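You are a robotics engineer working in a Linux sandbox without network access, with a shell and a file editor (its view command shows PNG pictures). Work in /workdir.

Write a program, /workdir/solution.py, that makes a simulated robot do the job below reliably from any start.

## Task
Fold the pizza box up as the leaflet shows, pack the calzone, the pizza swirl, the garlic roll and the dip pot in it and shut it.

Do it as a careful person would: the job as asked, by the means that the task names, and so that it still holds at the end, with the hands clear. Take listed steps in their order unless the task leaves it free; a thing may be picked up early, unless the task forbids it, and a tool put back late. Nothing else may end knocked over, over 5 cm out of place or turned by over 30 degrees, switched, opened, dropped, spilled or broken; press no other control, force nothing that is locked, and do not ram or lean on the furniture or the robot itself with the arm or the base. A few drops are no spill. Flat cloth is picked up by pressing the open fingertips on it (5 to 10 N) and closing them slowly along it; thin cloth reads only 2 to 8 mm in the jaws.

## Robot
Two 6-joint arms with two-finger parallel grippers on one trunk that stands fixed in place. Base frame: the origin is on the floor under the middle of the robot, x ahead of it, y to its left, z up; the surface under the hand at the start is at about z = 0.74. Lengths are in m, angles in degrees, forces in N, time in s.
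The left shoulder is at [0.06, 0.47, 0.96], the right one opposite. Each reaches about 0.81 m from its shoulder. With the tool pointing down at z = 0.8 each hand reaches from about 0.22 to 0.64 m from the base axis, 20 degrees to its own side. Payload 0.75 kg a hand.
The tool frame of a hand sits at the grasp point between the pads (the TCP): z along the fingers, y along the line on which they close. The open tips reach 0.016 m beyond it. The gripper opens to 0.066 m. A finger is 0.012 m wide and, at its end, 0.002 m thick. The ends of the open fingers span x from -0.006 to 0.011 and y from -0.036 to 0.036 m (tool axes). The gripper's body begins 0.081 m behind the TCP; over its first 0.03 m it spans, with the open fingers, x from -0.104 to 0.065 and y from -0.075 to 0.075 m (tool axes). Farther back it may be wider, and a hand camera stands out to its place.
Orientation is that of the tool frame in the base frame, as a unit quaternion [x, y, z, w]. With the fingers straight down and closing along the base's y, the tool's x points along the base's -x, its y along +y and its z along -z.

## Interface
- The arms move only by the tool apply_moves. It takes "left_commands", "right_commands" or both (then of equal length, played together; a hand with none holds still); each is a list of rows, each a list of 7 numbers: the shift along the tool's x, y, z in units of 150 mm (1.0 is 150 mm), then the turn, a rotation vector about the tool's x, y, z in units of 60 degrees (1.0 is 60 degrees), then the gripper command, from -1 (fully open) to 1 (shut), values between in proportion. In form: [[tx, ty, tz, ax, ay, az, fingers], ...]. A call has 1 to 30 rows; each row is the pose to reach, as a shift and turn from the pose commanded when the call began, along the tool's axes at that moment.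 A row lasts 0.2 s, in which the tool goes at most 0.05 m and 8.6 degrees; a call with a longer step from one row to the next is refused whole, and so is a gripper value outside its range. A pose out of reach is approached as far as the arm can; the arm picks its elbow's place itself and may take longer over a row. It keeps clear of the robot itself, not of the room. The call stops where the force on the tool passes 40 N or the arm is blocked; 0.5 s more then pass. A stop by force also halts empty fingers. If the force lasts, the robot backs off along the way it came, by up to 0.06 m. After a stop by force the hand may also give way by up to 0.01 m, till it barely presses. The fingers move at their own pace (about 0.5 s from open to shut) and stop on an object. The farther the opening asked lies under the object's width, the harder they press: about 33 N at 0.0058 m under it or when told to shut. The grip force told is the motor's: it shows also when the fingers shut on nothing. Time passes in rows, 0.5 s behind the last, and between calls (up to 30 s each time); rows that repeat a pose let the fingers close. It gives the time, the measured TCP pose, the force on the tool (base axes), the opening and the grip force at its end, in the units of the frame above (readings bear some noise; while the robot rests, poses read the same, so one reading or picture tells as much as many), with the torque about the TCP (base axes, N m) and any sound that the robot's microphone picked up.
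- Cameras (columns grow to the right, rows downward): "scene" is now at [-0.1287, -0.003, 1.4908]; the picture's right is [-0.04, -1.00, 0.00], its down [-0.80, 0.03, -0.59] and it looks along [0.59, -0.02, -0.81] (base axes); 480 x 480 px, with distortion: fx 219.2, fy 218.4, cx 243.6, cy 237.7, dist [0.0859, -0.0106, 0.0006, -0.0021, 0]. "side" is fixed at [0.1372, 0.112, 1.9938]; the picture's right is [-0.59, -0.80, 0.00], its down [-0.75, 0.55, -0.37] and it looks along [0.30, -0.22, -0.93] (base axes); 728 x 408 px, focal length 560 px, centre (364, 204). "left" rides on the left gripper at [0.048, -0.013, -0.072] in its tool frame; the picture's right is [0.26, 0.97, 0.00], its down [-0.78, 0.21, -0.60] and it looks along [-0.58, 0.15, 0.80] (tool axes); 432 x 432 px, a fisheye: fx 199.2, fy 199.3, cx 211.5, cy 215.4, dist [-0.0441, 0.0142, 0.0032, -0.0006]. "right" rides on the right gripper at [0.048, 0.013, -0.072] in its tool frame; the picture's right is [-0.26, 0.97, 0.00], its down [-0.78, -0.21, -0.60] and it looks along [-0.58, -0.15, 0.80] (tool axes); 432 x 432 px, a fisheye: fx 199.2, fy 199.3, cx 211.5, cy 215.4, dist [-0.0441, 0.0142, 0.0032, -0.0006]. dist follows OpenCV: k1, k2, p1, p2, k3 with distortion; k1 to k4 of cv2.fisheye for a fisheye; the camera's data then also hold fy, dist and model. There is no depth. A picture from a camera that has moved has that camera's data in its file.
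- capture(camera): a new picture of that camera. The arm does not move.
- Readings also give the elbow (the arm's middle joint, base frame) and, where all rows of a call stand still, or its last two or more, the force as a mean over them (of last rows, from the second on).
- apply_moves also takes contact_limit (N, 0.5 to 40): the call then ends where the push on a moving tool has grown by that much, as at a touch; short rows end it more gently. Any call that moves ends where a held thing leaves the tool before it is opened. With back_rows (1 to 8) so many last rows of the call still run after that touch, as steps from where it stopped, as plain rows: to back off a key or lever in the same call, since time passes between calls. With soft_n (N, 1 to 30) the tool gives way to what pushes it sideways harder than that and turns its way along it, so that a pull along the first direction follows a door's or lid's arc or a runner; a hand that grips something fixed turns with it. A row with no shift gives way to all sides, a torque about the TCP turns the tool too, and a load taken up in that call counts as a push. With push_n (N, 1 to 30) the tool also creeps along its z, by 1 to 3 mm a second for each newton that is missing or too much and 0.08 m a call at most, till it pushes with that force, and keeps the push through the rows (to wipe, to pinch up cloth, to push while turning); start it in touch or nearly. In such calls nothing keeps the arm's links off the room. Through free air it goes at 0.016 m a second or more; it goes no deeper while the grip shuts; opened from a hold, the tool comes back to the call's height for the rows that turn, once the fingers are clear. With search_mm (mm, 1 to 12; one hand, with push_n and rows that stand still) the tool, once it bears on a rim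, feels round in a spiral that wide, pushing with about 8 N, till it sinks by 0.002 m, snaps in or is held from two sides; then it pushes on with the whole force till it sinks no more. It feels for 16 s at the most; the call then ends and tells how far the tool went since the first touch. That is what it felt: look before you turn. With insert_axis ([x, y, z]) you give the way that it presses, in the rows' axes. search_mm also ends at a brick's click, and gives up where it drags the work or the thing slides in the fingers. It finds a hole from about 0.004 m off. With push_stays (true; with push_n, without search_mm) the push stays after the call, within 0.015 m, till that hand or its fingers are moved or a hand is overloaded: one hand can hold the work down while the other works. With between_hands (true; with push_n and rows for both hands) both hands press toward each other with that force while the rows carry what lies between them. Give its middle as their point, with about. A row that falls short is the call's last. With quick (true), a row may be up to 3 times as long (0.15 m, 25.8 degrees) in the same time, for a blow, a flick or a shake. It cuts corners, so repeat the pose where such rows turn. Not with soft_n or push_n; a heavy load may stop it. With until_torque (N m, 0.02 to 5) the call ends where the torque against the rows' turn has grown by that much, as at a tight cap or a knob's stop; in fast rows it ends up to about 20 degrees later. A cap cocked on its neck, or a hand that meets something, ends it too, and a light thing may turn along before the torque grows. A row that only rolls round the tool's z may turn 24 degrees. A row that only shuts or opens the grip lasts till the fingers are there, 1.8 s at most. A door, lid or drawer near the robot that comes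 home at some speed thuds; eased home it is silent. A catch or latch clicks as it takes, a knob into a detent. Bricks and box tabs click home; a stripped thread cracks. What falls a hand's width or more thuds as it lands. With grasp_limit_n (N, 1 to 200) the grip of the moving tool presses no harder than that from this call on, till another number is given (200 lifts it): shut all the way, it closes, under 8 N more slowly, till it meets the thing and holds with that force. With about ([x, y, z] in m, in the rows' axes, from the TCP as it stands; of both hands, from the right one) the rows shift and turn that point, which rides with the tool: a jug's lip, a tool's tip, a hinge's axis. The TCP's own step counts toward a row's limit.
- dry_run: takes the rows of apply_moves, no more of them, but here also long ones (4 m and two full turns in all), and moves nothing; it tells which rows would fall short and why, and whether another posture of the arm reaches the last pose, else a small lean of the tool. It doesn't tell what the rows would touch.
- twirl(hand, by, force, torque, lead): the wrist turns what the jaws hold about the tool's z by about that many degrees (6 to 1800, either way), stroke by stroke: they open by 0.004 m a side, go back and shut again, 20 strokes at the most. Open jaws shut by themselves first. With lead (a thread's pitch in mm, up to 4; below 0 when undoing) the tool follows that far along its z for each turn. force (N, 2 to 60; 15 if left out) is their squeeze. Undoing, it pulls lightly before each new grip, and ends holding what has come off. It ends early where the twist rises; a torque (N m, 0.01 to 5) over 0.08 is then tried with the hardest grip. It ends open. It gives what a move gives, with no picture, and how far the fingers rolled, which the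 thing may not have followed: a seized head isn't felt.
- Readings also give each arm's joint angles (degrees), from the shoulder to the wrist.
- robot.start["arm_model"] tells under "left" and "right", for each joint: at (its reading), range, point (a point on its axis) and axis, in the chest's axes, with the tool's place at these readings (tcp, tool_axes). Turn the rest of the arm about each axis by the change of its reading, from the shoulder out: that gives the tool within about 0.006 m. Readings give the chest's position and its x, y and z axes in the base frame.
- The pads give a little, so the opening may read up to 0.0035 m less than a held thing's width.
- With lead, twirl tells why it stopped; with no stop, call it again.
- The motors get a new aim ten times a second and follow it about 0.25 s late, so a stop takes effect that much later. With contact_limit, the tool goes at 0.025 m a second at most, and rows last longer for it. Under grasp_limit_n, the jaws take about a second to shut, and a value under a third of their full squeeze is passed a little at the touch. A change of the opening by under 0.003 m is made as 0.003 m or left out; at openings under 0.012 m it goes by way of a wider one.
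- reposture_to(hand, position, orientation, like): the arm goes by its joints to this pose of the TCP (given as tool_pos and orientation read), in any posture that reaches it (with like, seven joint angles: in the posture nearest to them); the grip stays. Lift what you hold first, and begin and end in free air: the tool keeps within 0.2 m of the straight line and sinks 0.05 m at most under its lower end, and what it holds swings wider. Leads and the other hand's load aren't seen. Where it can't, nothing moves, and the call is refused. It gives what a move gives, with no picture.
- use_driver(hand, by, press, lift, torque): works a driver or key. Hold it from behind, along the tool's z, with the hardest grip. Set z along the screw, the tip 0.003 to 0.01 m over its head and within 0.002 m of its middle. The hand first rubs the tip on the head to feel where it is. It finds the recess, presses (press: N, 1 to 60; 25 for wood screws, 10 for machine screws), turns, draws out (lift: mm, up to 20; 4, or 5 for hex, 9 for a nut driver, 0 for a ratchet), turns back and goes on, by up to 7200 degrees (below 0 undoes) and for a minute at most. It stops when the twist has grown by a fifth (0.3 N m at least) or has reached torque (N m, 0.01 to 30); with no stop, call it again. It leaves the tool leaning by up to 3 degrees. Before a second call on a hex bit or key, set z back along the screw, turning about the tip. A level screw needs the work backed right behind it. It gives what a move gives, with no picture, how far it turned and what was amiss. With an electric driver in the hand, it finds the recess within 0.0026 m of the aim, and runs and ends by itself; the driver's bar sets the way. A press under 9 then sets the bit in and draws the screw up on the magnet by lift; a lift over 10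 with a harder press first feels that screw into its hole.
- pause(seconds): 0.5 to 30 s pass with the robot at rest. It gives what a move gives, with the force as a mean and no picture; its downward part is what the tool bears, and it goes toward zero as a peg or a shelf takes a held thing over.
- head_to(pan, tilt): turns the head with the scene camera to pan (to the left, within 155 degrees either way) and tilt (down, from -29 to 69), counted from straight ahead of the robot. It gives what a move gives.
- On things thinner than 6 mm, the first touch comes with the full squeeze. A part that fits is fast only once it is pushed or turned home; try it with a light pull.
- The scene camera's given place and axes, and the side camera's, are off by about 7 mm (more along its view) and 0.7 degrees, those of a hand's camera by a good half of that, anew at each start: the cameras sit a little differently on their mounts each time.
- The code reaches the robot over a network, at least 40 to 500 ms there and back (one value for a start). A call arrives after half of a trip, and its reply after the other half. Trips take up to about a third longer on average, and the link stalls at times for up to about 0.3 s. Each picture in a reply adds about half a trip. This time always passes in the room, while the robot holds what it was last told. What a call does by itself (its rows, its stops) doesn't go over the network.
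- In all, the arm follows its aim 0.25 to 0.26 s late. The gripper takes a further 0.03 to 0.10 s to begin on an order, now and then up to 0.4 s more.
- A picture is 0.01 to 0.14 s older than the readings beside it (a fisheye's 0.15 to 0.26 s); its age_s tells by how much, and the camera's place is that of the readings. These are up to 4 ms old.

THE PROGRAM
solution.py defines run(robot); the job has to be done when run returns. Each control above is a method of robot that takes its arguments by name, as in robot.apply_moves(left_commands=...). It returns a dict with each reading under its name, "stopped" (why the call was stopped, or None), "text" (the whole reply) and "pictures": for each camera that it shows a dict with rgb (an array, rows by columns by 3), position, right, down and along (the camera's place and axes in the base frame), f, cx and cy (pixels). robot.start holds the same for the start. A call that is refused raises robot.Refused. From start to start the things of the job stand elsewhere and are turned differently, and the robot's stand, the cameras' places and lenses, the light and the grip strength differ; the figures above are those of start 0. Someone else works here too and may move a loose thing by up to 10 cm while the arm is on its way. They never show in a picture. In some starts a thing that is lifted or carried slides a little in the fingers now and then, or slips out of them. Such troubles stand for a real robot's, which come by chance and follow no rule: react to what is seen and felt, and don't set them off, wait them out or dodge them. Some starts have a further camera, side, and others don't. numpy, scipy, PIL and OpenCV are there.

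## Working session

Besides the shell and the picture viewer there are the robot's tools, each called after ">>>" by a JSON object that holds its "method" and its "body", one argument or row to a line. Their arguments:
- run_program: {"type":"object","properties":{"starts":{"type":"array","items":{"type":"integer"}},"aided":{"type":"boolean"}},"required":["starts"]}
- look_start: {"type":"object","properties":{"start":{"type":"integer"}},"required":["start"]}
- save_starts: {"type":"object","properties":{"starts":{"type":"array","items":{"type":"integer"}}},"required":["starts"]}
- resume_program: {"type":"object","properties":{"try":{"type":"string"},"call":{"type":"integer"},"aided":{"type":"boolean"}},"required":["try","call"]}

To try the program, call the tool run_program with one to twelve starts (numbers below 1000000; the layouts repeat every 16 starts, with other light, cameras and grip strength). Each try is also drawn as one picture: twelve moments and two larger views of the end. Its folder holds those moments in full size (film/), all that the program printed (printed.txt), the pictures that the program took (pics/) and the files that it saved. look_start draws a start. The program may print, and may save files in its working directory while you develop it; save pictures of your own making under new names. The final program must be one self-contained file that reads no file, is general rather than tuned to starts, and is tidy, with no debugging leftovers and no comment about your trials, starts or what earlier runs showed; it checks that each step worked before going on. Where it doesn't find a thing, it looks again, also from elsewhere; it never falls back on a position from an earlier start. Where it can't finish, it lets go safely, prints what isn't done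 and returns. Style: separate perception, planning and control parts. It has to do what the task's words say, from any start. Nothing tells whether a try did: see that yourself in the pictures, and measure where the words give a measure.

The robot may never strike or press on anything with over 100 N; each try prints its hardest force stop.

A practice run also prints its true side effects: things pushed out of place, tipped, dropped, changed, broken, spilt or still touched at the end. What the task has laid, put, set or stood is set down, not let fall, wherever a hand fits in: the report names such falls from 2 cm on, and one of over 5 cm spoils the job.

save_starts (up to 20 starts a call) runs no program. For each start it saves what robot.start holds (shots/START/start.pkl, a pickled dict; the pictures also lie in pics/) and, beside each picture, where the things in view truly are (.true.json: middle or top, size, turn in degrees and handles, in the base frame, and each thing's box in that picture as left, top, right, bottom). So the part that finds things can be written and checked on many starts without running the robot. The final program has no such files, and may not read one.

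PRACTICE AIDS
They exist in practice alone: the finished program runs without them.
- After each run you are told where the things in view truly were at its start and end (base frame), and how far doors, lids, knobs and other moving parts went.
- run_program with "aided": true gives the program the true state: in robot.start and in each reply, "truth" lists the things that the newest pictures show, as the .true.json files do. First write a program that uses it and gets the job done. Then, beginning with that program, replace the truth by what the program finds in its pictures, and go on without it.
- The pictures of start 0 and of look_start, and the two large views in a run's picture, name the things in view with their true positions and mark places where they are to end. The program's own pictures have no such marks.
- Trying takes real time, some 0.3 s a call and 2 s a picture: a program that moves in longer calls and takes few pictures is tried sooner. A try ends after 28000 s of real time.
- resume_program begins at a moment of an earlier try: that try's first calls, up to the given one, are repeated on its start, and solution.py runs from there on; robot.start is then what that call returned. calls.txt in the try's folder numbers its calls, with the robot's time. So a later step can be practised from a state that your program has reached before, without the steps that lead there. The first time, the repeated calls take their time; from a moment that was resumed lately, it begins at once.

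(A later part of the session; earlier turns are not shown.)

```bash
cd /workdir; ls; cat src/job.py
```

```text
dev
pics
runs
shots
solution.py
src
src_old
src_v1
start0
from control import *

# ---------------------------------------------------------------------------
# Control: moving about, looking, and shifting the box
# ---------------------------------------------------------------------------


class Workplace:
    """The two arms, what is known of the room and the box, and the moves that every step needs."""

    def __init__(self, robot):
        self.robot = robot
        self.arms = self.left, self.right = Arm(robot, "left"), Arm(robot, "right")
        self.box = self.room = self.planner = self.eye = None
        self.food, self.filled = {}, False
        self.doubts, self.misses = {}, 0

    def parking(self, arm):
        return Aim.tip_at(np.array([330, 490 * np.sign(arm.shoulder[1]), TABLE + 280]), DOWN, OPEN)

    def scene(self):
        picture = self.robot.capture(camera="scene")["pictures"]["scene"]
        return View(picture, self.eye or stated_frame(picture))

    def discover(self):
        """Find the blank and the room with the scene camera."""
        for pan, tilt in ((-12, 54), (0, 48), (-25, 58)):
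            self.robot.head_to(pan=pan, tilt=tilt)
            self.eye = None
            view = self.scene()
            self.box = find_blank(view)
            count, share = support(self.box, [view])
            if count > 150 and share > 0.6:
                self.room = survey(view, self.box)
                self.planner = Planner(self.room, [arm.shoulder for arm in self.arms])
                return view
        raise Failure("the flat box is not in sight")

    def prepare(self):
        """Survey the table, and calibrate the arms and the cameras on the flat blank."""
        for arm in self.arms:
            self.park(arm)
        for _ in range(3):
            self.discover()
            shots = []
            for arm in self.arms:
                shots.append([])
                for aim in calibration_poses(arm, self.box, self.room):
                    self.travel(arm, aim)
                    arm.learn()
                    shots[-1].append(arm.shoot())
                self.park(arm)
            view = self.scene()
            if norm(find_blank(view).place - self.box.place) > 4:
                continue
            fits, blank, agreeing = calibrate(shots, self.box)
            if agreeing >= 0.7:
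                for arm, fit in zip(self.arms, fits):
                    arm.calibrate(*fit)
                view.frame = blank.frame @ self.box.frame.inverse() @ view.frame
                resect(view, blank, [10] * 3 + [0.7] * 3)
                self.box, self.eye = blank, view.frame
                self.room = self.planner.room = survey(view, blank)
                return
        raise Failure("the cameras' pictures of the blank do not agree")

    def travel(self, arm, aim):
        """Fly to an aim, by way of higher points where the direct way is not clear."""
        def raised(end, height):
            return end.shifted(Z * max(0, TABLE + height - end.frame.p[2])).opened(aim.width)

        needed, best = min(25, self.planner.headroom([arm.aim, aim], self.box).min() - 5), (-np.inf, None)
        routes = [[]] + [[raised(arm.aim, height), raised(aim, height)] for height in (140, 210, 290)]
        for route in routes + [[route[0], self.parking(arm).opened(aim.width), route[1]] for route in routes[1:]]:
            path, angles = [], [arm.wanted]
            for point in route + [aim]:
                leg = arm.flight(point, angles[-1])
                if leg is None:
                    break
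                path, angles = path + leg[0], angles + leg[1]
            else:
                best = max(best, (self.planner.headroom(path, self.box).min(), (path, angles[1:])), key=lambda way: way[0])
                if best[0] >= needed:
                    break
        if best[0] < min(needed, 0):
            raise Failure(f"the {arm.name} arm has no clear way to {np.round(aim.frame.p)}")
        arm.play(*best[1], 0)
        arm.realign()

    def park(self, arm):
        if self.planner is None:
            arm.fly(self.parking(arm))
        elif norm(arm.aim.frame.p - self.parking(arm).frame.p) > 30:
            self.travel(arm, self.parking(arm))

    def withdraw(self, arm):
        """Let go of whatever the hand holds or presses, and back out along the fingers."""
        arm.engaged = False
        if norm(arm.aim.frame.p - self.parking(arm).frame.p) < 30:
            return
        squeezing = 1 < arm.width < 20 or arm.width > arm.aim.width + 2
        arm.restart(arm.aim.width, arm.commanded)
        with suppress(Failure):
            arm.move(arm.aim.opened(min(OPEN, arm.width + 16 * squeezing)), hold=3)
        for way in ([arm.aim.backed(30), arm.aim.backed(60).shifted(Z * 30)], [arm.aim.shifted(Z * 70)]):
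            with suppress(Failure):
                return arm.move(*way)

    def clear(self):
        """Both hands off the work and out of the scene camera's way."""
        for arm in self.arms:
            self.withdraw(arm)
        for arm in self.arms:
            with suppress(Failure):
                self.park(arm)

    def look(self, views):
        """Update the box from pictures. Where it is not in them, doubt the creases seen last, find it from the head and fail."""
        least = 0.62 - 0.04 * min(self.misses, 3)
        found = track(self.box, views, False, least) or track(self.box, views, True, least)
        if found is None:
            self.clear()
            self.box, self.misses = self.box.loosened(self.doubts | self.box.unsure), self.misses + 1
            self.box = self.box.at((track(self.box, [self.scene()], wide=True) or self.box).place)
            raise Failure("the box is not where it was")
        self.box, self.doubts, self.misses = found, self.box.unsure or self.doubts, 0

    def make_way(self, arm):
        for other in self.arms:
            if other is not arm and not other.engaged:
                self.park(other)

    def inspect(self, name):
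        """See from above how far a crease is folded, if that is not known."""
        if name in self.box.unsure:
            self.make_way(self.right)
            views = []
            for aim in overviews(self.right, self.box, name):
                self.travel(self.right, aim)
                views.append(self.right.view())
            self.look(views)

    def approach(self, arm, kind, name=None, work=None, hover=lambda plan: plan.hover()):
        """Get the box to a place that suits a manoeuvre and the hand over it; the manoeuvre, from a fresh look."""
        work = [(kind, name)] if work is None else work
        for enough in (12, 6, 0, -10, -15):
            self.station(work)
            self.make_way(arm)
            self.travel(arm, hover(self.planner.manoeuvre(kind, name, self.box)))
            arm.learn()
            before = self.box
            self.look([arm.view()])
            if norm((self.box.place - before.place) * [1, 1, 3]) < 45 and self.better_place(work, enough) is None:
                return self.planner.manoeuvre(kind, name, self.box)
        raise Failure("the box does not stay where it is needed")

    def handle(self, goal):
        """The raised side by which the box is best taken to a place, or None."""
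        ends = np.array([self.box.place, goal.place])
        margins = {name: self.planner.margins(Straddle, name, self.box, ends).min(1).max()
                   for name in SIDES if self.box.angles[name] > 65}
        return max(margins, key=margins.get) if max(margins.values(), default=-np.inf) > -10 else None

    def better_place(self, work, enough=12, held=False):
        """The box at a place that suits the work clearly better than its own, unless that leaves enough margin.

        A box that cannot be held by a side is not turned, nor moved at all once there is food in it.
        """
        margin = self.planner.rate(work, self.box, self.box.place[None])[0] if work else np.inf
        if margin < enough - 15 * self.filled:
            goal, best = self.planner.best_place(work, self.box)
            if not held and self.handle(goal) is None:
                if self.filled:
                    return None
                goal, best = self.planner.best_place(work, self.box, may_turn=False)
            if best > margin + (3 if held else 7) and norm((goal.place - self.box.place) * [1, 1, 3]) > 10:
                return goal
        return None

    def station(self, work):
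        """Move the box if the work cannot well be done where it is."""
        goal = self.better_place(work)
        if goal is None:
            return
        self.unhold()
        side = self.handle(goal)
        if side:
            self.carry(self.approach(self.right, Straddle, side, work=[]), goal)
            self.right.move(self.right.aim.shifted(-Z * 3))
            self.unpinch()
        else:
            self.slide(self.approach(self.right, Slide, work=[]), goal)

    def carry(self, grip, goal):
        """Take the box by a side and draw it to a place."""
        self.pinch(grip, 20, 0)
        self.right.reach(self.right.aim.shifted(Z * 3), type(grip)(goal, grip.option, grip.name).gripping(90, 20).shifted(Z * 3))
        self.box = goal

    def slide(self, plan, goal):
        """Drag the box to a place, going on by as much as the hand stays behind."""
        arm, press = self.right, -Z * 21
        arm.reach(plan.aim().shifted(Z * 8))
        arm.move(plan.aim(), plan.aim().pushing(press), step=3, hold=3)
        hold, place = arm.frame.inverse() @ plan.box.frame, goal.place
        for _ in range(3):
            arm.move(Slide(goal.at(place), 0).aim().pushing(press), step=8, swing=3, hold=2)
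            self.box = self.box.at(Box(arm.frame @ hold).place)
            place = place + goal.place - self.box.place
        there = Slide(self.box, 0).aim()
        arm.move(there.pushing(press), there, there.shifted(Z * 5), there.shifted(Z * 100))

    def pinch(self, grip, depth, lean):
        """Take a raised flap between the right hand's fingers, whose squeeze brings it in line with them."""
        arm, before, angle = self.right, self.box, self.box.angles[grip.name]

        def around(angle, inner=0.0, outer=0.0):
            width = CARD + depth * sin(abs(90 + lean - angle)) + inner + outer
            aim = grip.on_flap(angle, grip.length - depth, lean, width, -1)
            return aim.shifted(-inner * grip.outer * aim.frame.R[:, 1])

        wide, shut = around(angle, 10, 10 + 0.4 * max(0, 90 - angle)), around(angle).opened(0)
        self.box = before.loosened({grip.name: (1, 106)})
        arm.reach(wide.backed(depth + 15))
        arm.reach(wide, step=12)
        arm.move(around(angle, 5, 5), shut, shut, shut, around(90 + lean).opened(0), step=5, hold=2, grasp_limit_n=200)
        if arm.sensed("finger_force") < 15:
            arm.grip(14, 3)
            arm.grip(0, 5)
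        self.check_pinch()
        self.box, arm.engaged = before, True

    def check_pinch(self):
        if not 0.8 < self.right.width < 7:
            raise Failure("the right hand does not hold the card")

    def unpinch(self):
        self.right.move(self.right.aim.opened(24), hold=4)
        self.right.move(self.right.aim.backed(60))
        self.right.engaged = False

    def hold(self, aim, press):
        """Keep the box in place with the left hand's shut fingers."""
        self.travel(self.left, aim.shifted(Z * 80))
        self.left.reach(aim.shifted(Z * 8))
        self.left.move(aim, aim.pushing(-Z * press), step=3, hold=2)
        self.left.engaged = True

    def unhold(self):
        if self.left.engaged:
            self.left.move(self.left.aim.shifted(Z * 3), self.left.aim.shifted(Z * 80))
            self.left.engaged = False


# ---------------------------------------------------------------------------
# Control: the steps of the job
# ---------------------------------------------------------------------------

FRONT = {"front wall": (0, 99), "curl": (0, 96)}
LID = {"back wall": (0, 96), "lid": (0, 96), "flap": (20, 120)}
LID_AJAR = {"back wall": (24, 96), "lid": (2, 98), "flap": (53, 98)}


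class Job(Workplace):
    """Each step looks at what is there, does what is still missing and looks again."""

    def span(self, plan, angle):
        """Set the inner fingertip down firmly and close the outer one on the flap's edge; the pivot's place and the press.

        A flat flap is first nudged up, as far as its crease's friction keeps it, for a deeper hold.
        """
        arm, reach, flat = self.right, plan.reach(angle), isinstance(plan, Prise)
        inside = min(20, OPEN - 3.5 - reach)
        width, floor = min(reach + inside + 5, OPEN), reach - 8 if angle < 24 else 14
        level, share = (-atan2(CARD, width), 0.3) if flat else (-1.5, 0)
        arm.reach(plan.standing(inside, level, width, 12 + plan.length * sin(angle)))
        arm.reach(plan.standing(inside, level, width, 6), step=10)
        arm.move(plan.standing(inside, level, width), plan.standing(inside, level, width, -1, -Z * 22, share), step=3, hold=3)
        force = -Z * 22 * np.clip(27 / max(arm.force[2], 1), 0.9, 1.6)
        if flat:
            arm.move(replace(plan.standing(inside, level, width, -1, force, share), width=floor), hold=5, grasp_limit_n=9)
            arm.move(replace(plan.standing(inside, level + 2, arm.width, -1, force), width=floor), swing=1)
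            arm.move(replace(plan.standing(inside, level + 2.3, arm.width, -1, force), width=width), hold=3)
            arm.move(plan.standing(inside, level, width, -1, force, share), hold=2)
            force += Z * min(0, arm.contact_force()[2] - 21)
        arm.move(replace(plan.standing(inside, level, width, -1, force, share), width=floor), hold=5, grasp_limit_n=min(plan.GRIP, 11))
        return min(inside, -plan.crease.inverse()(arm.tip(-plan.outer))[0]), force

    def lever(self, plan):
        """With the inner fingertip as the pivot, draw the flap's edge up on the outer one.

        The grip eases off as the hand leans, so that the pivot does not slide. An upright hand gives way to any twist.
        """
        arm, angle = self.right, self.box.angles[plan.name]
        self.box = self.box.loosened({plan.name: (0, min(angle + 54, 100))})
        inside, force = self.span(plan, angle)
        width, floor, push, twist = arm.width, arm.aim.width, plan.crease.R[:, 0] * plan.PUSH, 0.0
        force -= push / 2
        with suppress(Failure):
            for lean in plan.LEANS:
                grip = min(plan.GRIP, float(np.interp(lean, [-1, 2, 5, 13, 18, 24, 30], [11, 16, 19, 19, 14, 8, 7])))
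                stance = plan.standing(inside, lean, width, -1, force).twisting(twist)
                arm.move(replace(stance, width=floor), swing=2, hold=0, grasp_limit_n=grip)
                excess = arm.contact_force() - push - Z * np.interp(lean, [11, 30], [plan.PRESS, 16])
                force += np.clip([0.4 * excess[0], 0.4 * excess[1], max(excess[2], norm(arm.force) - 33)], -8, 8)
< truncated lines 316-395 >
...self.box.folded(**{name: 84})
            self.unpinch()
        raise Failure(f"the {name} does not stay turned in")

    def ear_hover(self, plan, roll):
        return plan.aim(self.box.angles[plan.name], 24, roll).shifted(Z * 85)

    def ear_roll(self, plan):
        """The way round, and the twist at the start, with which the wrist can follow an ear all the way."""
        arm, start = self.right, self.box.angles[plan.name]
        for roll in (0, 180, 15, 195, 30, 210):
            q = arm.posture(plan.aim(start, 0, roll).frame)
            way = [plan.aim(a, 0, roll - roll % 180) for a in np.arange(start + roll % 180, plan.goal + 5, 10)]
            if q is not None and abs(q[5]) < 172 and arm.solve(way, q):
                return roll
        raise Failure(f"the wrist cannot follow the {plan.name}")

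    def front_closed(self):
        return self.box.angles["front wall"] > 80 and self.box.angle("curl") > 80

    def scoop(self, plan, held):
        """Crease the front wall, so that it stays off the table."""
        left, right = self.arms
        right.move(held.shifted(Z * plan.LIFT), step=12)
        self.check_pinch()
        before, under, onward = plan.way()
        left.reach(before.shifted(Z * 70), before, step=20)
        left.move(under, step=10)
        right.move(held, held.pushing(-Z * 8), step=10, hold=2)
        left.move(onward, step=8)
        self.push_front(plan, 50, 42)
        left.wait(6)
        left.move(plan.behind(65), plan.behind(40), plan.behind(40).backed(80), step=15)

    def push_front(self, plan, start, tilt):
        for wall in np.linspace(start, 90, 4):
            self.left.move(plan.behind(wall, tilt), step=6)
            self.left.settle(1, 2.5)

    def roll_over(self, plan):
        """Roll the inner wall over the ears and squeeze it up to the front wall."""
        arm, angles = self.left, self.box.angles
        keys, wall, curl = plan.KEYS, angles["front wall"], angles["wall top"] + angles["inner wall"]
        if curl > 55:
            self.travel(arm, plan.behind(wall - 10, 48).backed(70))
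            arm.reach(plan.behind(wall - 10, 48).backed(20))
            self.push_front(plan, wall - 10, 48)
            keys = [key for key in keys if key[1] >= np.clip(curl - 15, 70, 140)]
        else:
            before, under = plan.entry()
            arm.reach(before.shifted(Z * 80), before)
            arm.move(under, step=8)
            keys = [key for key in keys if key[0] > min(wall + 3, 74)]
        for key in keys:
            arm.move(plan.aim(*key), step=6, swing=3, grasp_limit_n=200)
            arm.settle(1, 2.5)
        self.squeeze(arm, Seat(self.box, 0))

    def squeeze(self, arm, plan):
        """Close the inner wall up, then draw it down and ease the grip, so that the tabs sink into their slots."""
        self.box = self.box.loosened(FRONT)
        arm.move(plan.around(35), step=5)
        arm.settle(3, 2.5)
        shut = plan.around(9).opened(0)
        arm.move(plan.around(22), shut.pushing(-Z * 4), step=3, hold=8, grasp_limit_n=200)
        for _ in range(4):
            if arm.width > 9.5:
                arm.wait(5)
        arm.move(shut.shifted(-Z * 2).pushing(-Z * 16), hold=15)
        arm.move(shut.shifted(-Z * 2).pushing(-Z * 8), hold=20, grasp_limit_n=8)
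        if arm.width < 13:
            self.box = self.box.folded(front_wall=90, wall_top=78, inner_wall=101, **{ear: 90 for ear in EARS[2:]})
        arm.move(shut.opened(30 if self.front_closed() else OPEN), hold=4, grasp_limit_n=200)
        arm.move(arm.aim.shifted(Z * 100))

    def seat_tabs(self, plan):
        """Press on the rolled wall, harder and harder, until both tabs have clicked; failing that, squeeze it again."""
        arm, seat = self.right, plan.on_top()
        self.travel(arm, seat.shifted(Z * 60))
        arm.reach(seat.shifted(Z * 7))
        for press in (10, 16, 22, 28):
            if not self.tabs_home() and norm(arm.force) < 26 and arm.tip()[2] > TABLE + 42:
                arm.move(seat.pushing(-Z * press), step=4, hold=4)
        arm.move(seat, seat.shifted(Z * 60), step=15)
        if not self.tabs_home():
            self.travel(arm, plan.around(35, 100).shifted(self.box.frame.R[:, 1] * 8))
            arm.reach(plan.around(35, 60).shifted(self.box.frame.R[:, 1] * 8))
            arm.move(plan.around(35, 30).shifted(self.box.frame.R[:, 1] * 8), step=10)
            self.squeeze(arm, plan)

    def tabs_home(self):
        return self.left.clicks + self.right.clicks >= 2

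    def fold_front(self):
        """Raise the front wall, roll the inner wall over the ears and press its tabs home."""
        left, right = self.arms
        self.unhold()
        for _ in range(9):
            if self.tabs_home():
                self.box, self.doubts = self.box.folded(front_wall=90, wall_top=82, inner_wall=97), {}
                return
            self.inspect("front wall")
            if self.front_closed():
                self.seat_tabs(self.approach(right, Seat))
                continue
            kind = Scoop if self.box.angles["front wall"] < 33 else RollOver
            work = [(kind, None)]
            grip = self.approach(right, Handle, "near side", work if self.better_place([(Handle, "near side")]) else [])
            self.carry(grip, self.better_place(work, Planner.AMPLE, held=True) or self.box)
            held = Handle(self.box).held()
            right.move(held, held.pushing(-Z * 8), hold=2)
            self.check_pinch()
            plan = self.approach(left, kind, work=[])
            self.box = self.box.loosened(FRONT)
            if kind is Scoop:
                self.scoop(plan, held)
            else:
                self.roll_over(plan)
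            self.unpinch()
        raise Failure("the front wall's tabs do not click home")

    def lift_lid(self):
        """Crease the back wall, the lid and the flap, and leave the lid standing open."""
        arm, work = self.right, [(LidLift, None)]
        if "lid" in self.box.unsure:
            self.look([self.scene()])
        if self.box.raised() < 12:
            self.prise("flap")
        plan = self.approach(self.left, LidLift, work=work, hover=lambda plan: plan.hold().shifted(Z * 120))
        self.hold(plan.hold(), 12)
        plan = self.approach(arm, LidLift, work=[])
        keys = [plan.start()] + plan.KEYS[1:]
        self.pinch(Straddle(self.box, 0, "flap"), plan.DEPTH, keys[0][2] - 90)
        self.box = self.box.loosened(LID)
        for before, key in zip(keys, keys[1:]):
            arm.move(*[plan.aim(*step) for step in np.linspace(before, key, 9)[1:]])
            self.check_pinch()
            if key in plan.DWELL:
                arm.wait(10)
        self.box = self.box.folded(back_wall=42, lid=14, flap=74, **{ear: 90 for ear in EARS[:2]})
        self.box = self.box.loosened({"back wall": (21, 66), "lid": (3, 39), "flap": (56, 98)})
        self.unpinch()
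        self.unhold()
        self.park(arm)

    def see_food(self, view, middle, reach):
        """Update where the food lies; the pieces that the view shows."""
        seen = find_foods(view, self.room, middle, reach, self.food)
        self.food |= seen
        return seen

    def seek(self, food):
        """Look for a piece of food from above the board, the box and the table round them."""
        board, box = self.room.board_frame, self.box.frame
        for point in (board([-60, 0, 0]), board([70, 0, 0]), (board.p + box.p) / 2, box([0, 40, 0]),
                      board([-150, 0, 0]), board([170, 0, 0]), board([0, 90, 0]), board([100, -130, 0])):
            self.travel(self.left, lookout(self.left, point))
            if food in self.see_food(self.left.view(), point, 190):
                return
        raise Failure(f"the {food} is not in sight")

    def in_box(self, food):
        return np.abs(self.box.frame.inverse()(self.food[food].p)[:2]).max() < 80

    def lies_ready(self, food, plan):
        """Whether a piece of food is seen right under the open fingers."""
        seen = find_foods(self.left.view(), self.room, plan.place.p, 60, {food: plan.place})
        return food in seen and norm(seen[food].p - plan.place.p) < 12

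    def go_over(self, food):
        """Bring the left fingers just over a piece of food that is seen to stay where it is; the way to take it."""
        arm = self.left
        for attempt in range(6):
            if food not in self.food:
                self.seek(food)
            before = self.food[food]
            self.travel(arm, self.planner.picking(food, self.food, self.box).hover())
            arm.learn()
            if food not in self.see_food(arm.view(), before.p, 130):
                self.seek(food)
            if norm(self.food[food].p - before.p) < 15:
                plan = self.planner.picking(food, self.food, self.box)
                self.travel(arm, plan.hover())
                arm.reach(plan.aim().backed(35))
                if attempt > 2 or self.lies_ready(food, plan):
                    return plan
                arm.move(plan.hover())
        raise Failure(f"the {food} does not stay where it is seen")

    def carry_food(self, plan, goal):
        """Take a piece of food to a goal, or else put it back; whether it was in the fingers all the way."""
        arm = self.left
        arm.reach(plan.aim(), step=12)
        arm.grip(0, 9, grasp_limit_n=4)
        if not self.loaded():
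            return self.release()
        try:
            arm.move(plan.aim().shifted(Z * (TABLE + 67 - plan.place.p[2])).opened(0), step=15)
            return self.set_down(goal)
        except Failure:
            self.set_down(plan.aim())
            raise

    def loaded(self):
        return self.left.width > 25

    def set_down(self, goal):
        arm = self.left
        if self.loaded():
            self.travel(arm, goal.shifted(Z * 63).opened(0))
        if self.loaded():
            arm.reach(goal.shifted(Z * 11).opened(0), step=15)
            arm.reach(goal.opened(0), step=6)
        return self.release()

    def release(self):
        """Open the left hand a little and raise it; whether it held anything."""
        arm, held = self.left, self.loaded()
        arm.grip(min(arm.width + 11, OPEN) if held else 50)
        arm.move(arm.aim.shifted(Z * 25), arm.aim.shifted(Z * 80), step=15)
        return held

    def pack(self, food):
        """Bring a piece of food to its slot; one that lies off its slot in the box is moved if the fingers fit round it."""
        for attempt in range(6):
            slots = self.approach(self.left, Packing, work=[(Packing, None), (Closing, None)])
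            self.see_food(self.left.view(), self.box.frame.p, 110)
            if food not in self.food:
                self.seek(food)
            if self.in_box(food) and (attempt > 3 or norm(self.food[food].p - slots.slot(food).p) < 22
                                      or self.planner.picking(food, self.food, self.box).margin < 0):
                return
            plan = self.go_over(food)
            del self.food[food]
            self.filled = True
            if self.carry_food(plan, slots.aim(food, plan.hold)):
                self.food[food] = slots.slot(food)
        raise Failure(f"the {food} does not get into the box")

    def shut(self):
        for _ in range(4):
            if "lid" not in self.box.unsure:
                self.close_lid()
            self.clear()
            self.box = self.box.folded(back_wall=88, lid=92, flap=87).loosened(LID_AJAR)
            self.look([self.scene()])
            if self.box.raised() > 173:
                return
        raise Failure("the lid does not stay shut")

    def close_lid(self):
        """Push the lid over, tuck its flap in behind the front wall and press it home."""
        left, right = self.arms
        plan = self.approach(left, Closing)
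        wall, lid = self.box.angles["back wall"], self.box.angles["lid"]
        forward = self.box.frame.R[:, 1]
        self.hold(plan.hold(), 12)
        self.box = self.box.loosened(LID_AJAR)
        way = [plan.on_lid(angle, lid) for angle in np.linspace(wall, 90, 9)]
        self.travel(right, way[0].shifted(-forward * 70 + Z * 40))
        right.reach(way[0].shifted(-forward * 40))
        right.move(*way, *[plan.on_lid(90, angle) for angle in np.linspace(lid, 45, 5)[1:]])
        left.move(left.aim.shifted(Z * 4), left.aim.shifted(forward * 60 + Z * 60))
        left.engaged = False
        right.move(*[plan.on_lid(90, angle) for angle in (52, 60, 68)])
        right.rest()
        self.box = self.box.folded(back_wall=90, lid=67, flap=74).loosened({"lid": (55, 79), "flap": (53, 98)})
        left.reach(plan.corner(69, 74, 8, 62).shifted(forward * 40 + Z * 70))
        self.look([left.view()])
        plan, self.box = Closing(self.box, 0), self.box.loosened(LID_AJAR)
        corner = plan.corner(self.box.angles["lid"] + 2, 74, 8, 62)
        left.reach(corner.shifted(forward * 3 + Z * 15))
        left.reach(corner, step=6)
        left.rest()
        right.move(right.aim.shifted(Z * 10 - forward * 10), plan.backstop(30, 40), plan.backstop(20))
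        right.reach(plan.backstop(1), step=10)
        right.rest()
        for key in plan.TUCK:
            left.reach(plan.corner(*key), step=4, swing=3, hold=2)
        left.move(plan.corner(83, 90, 10, 45), plan.corner(84, 90, 8, 62), step=4, swing=3, hold=2)
        left.reach(plan.corner(90, 90, 8, 62), step=6, swing=3, hold=3)
        right.move(plan.backstop(25), plan.backstop(25, 100))
        left.move(left.aim.shifted(Z * 100))

    def steps(self):
        yield "survey the table", self.prepare
        for name in SIDES:
            yield f"fold up the {name}", partial(self.fold_up, name)
        for name in EARS:
            yield f"turn in the {name}", partial(self.turn_ear, name)
        yield "lock the front wall", self.fold_front
        for name in ("far wing", "near wing"):
            yield f"fold the {name}", partial(self.fold_up, name)
        yield "raise the lid", self.lift_lid
        for food in Packing.SLOTS:
            yield f"pack the {food}", partial(self.pack, food)
        yield "shut the lid", self.shut

    def attempt(self, step, tries=4):
        """Do a step, clearing the hands and starting it again where it fails; the last trouble, or None."""
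        for _ in range(tries):
            try:
                return step()
            except (Failure, self.robot.Refused) as error:
                trouble = error
            self.clear()
        return trouble


def run(robot):
    job = Job(robot)
    steps = list(job.steps())
    for number, (_, step) in enumerate(steps):
        trouble = job.attempt(step)
        if trouble:
            print(f"Stopped because {trouble}. Not done: {', '.join(label for label, _ in steps[number:])}.")
            return
    job.clear()
    print("The box is folded, packed and shut.")
```

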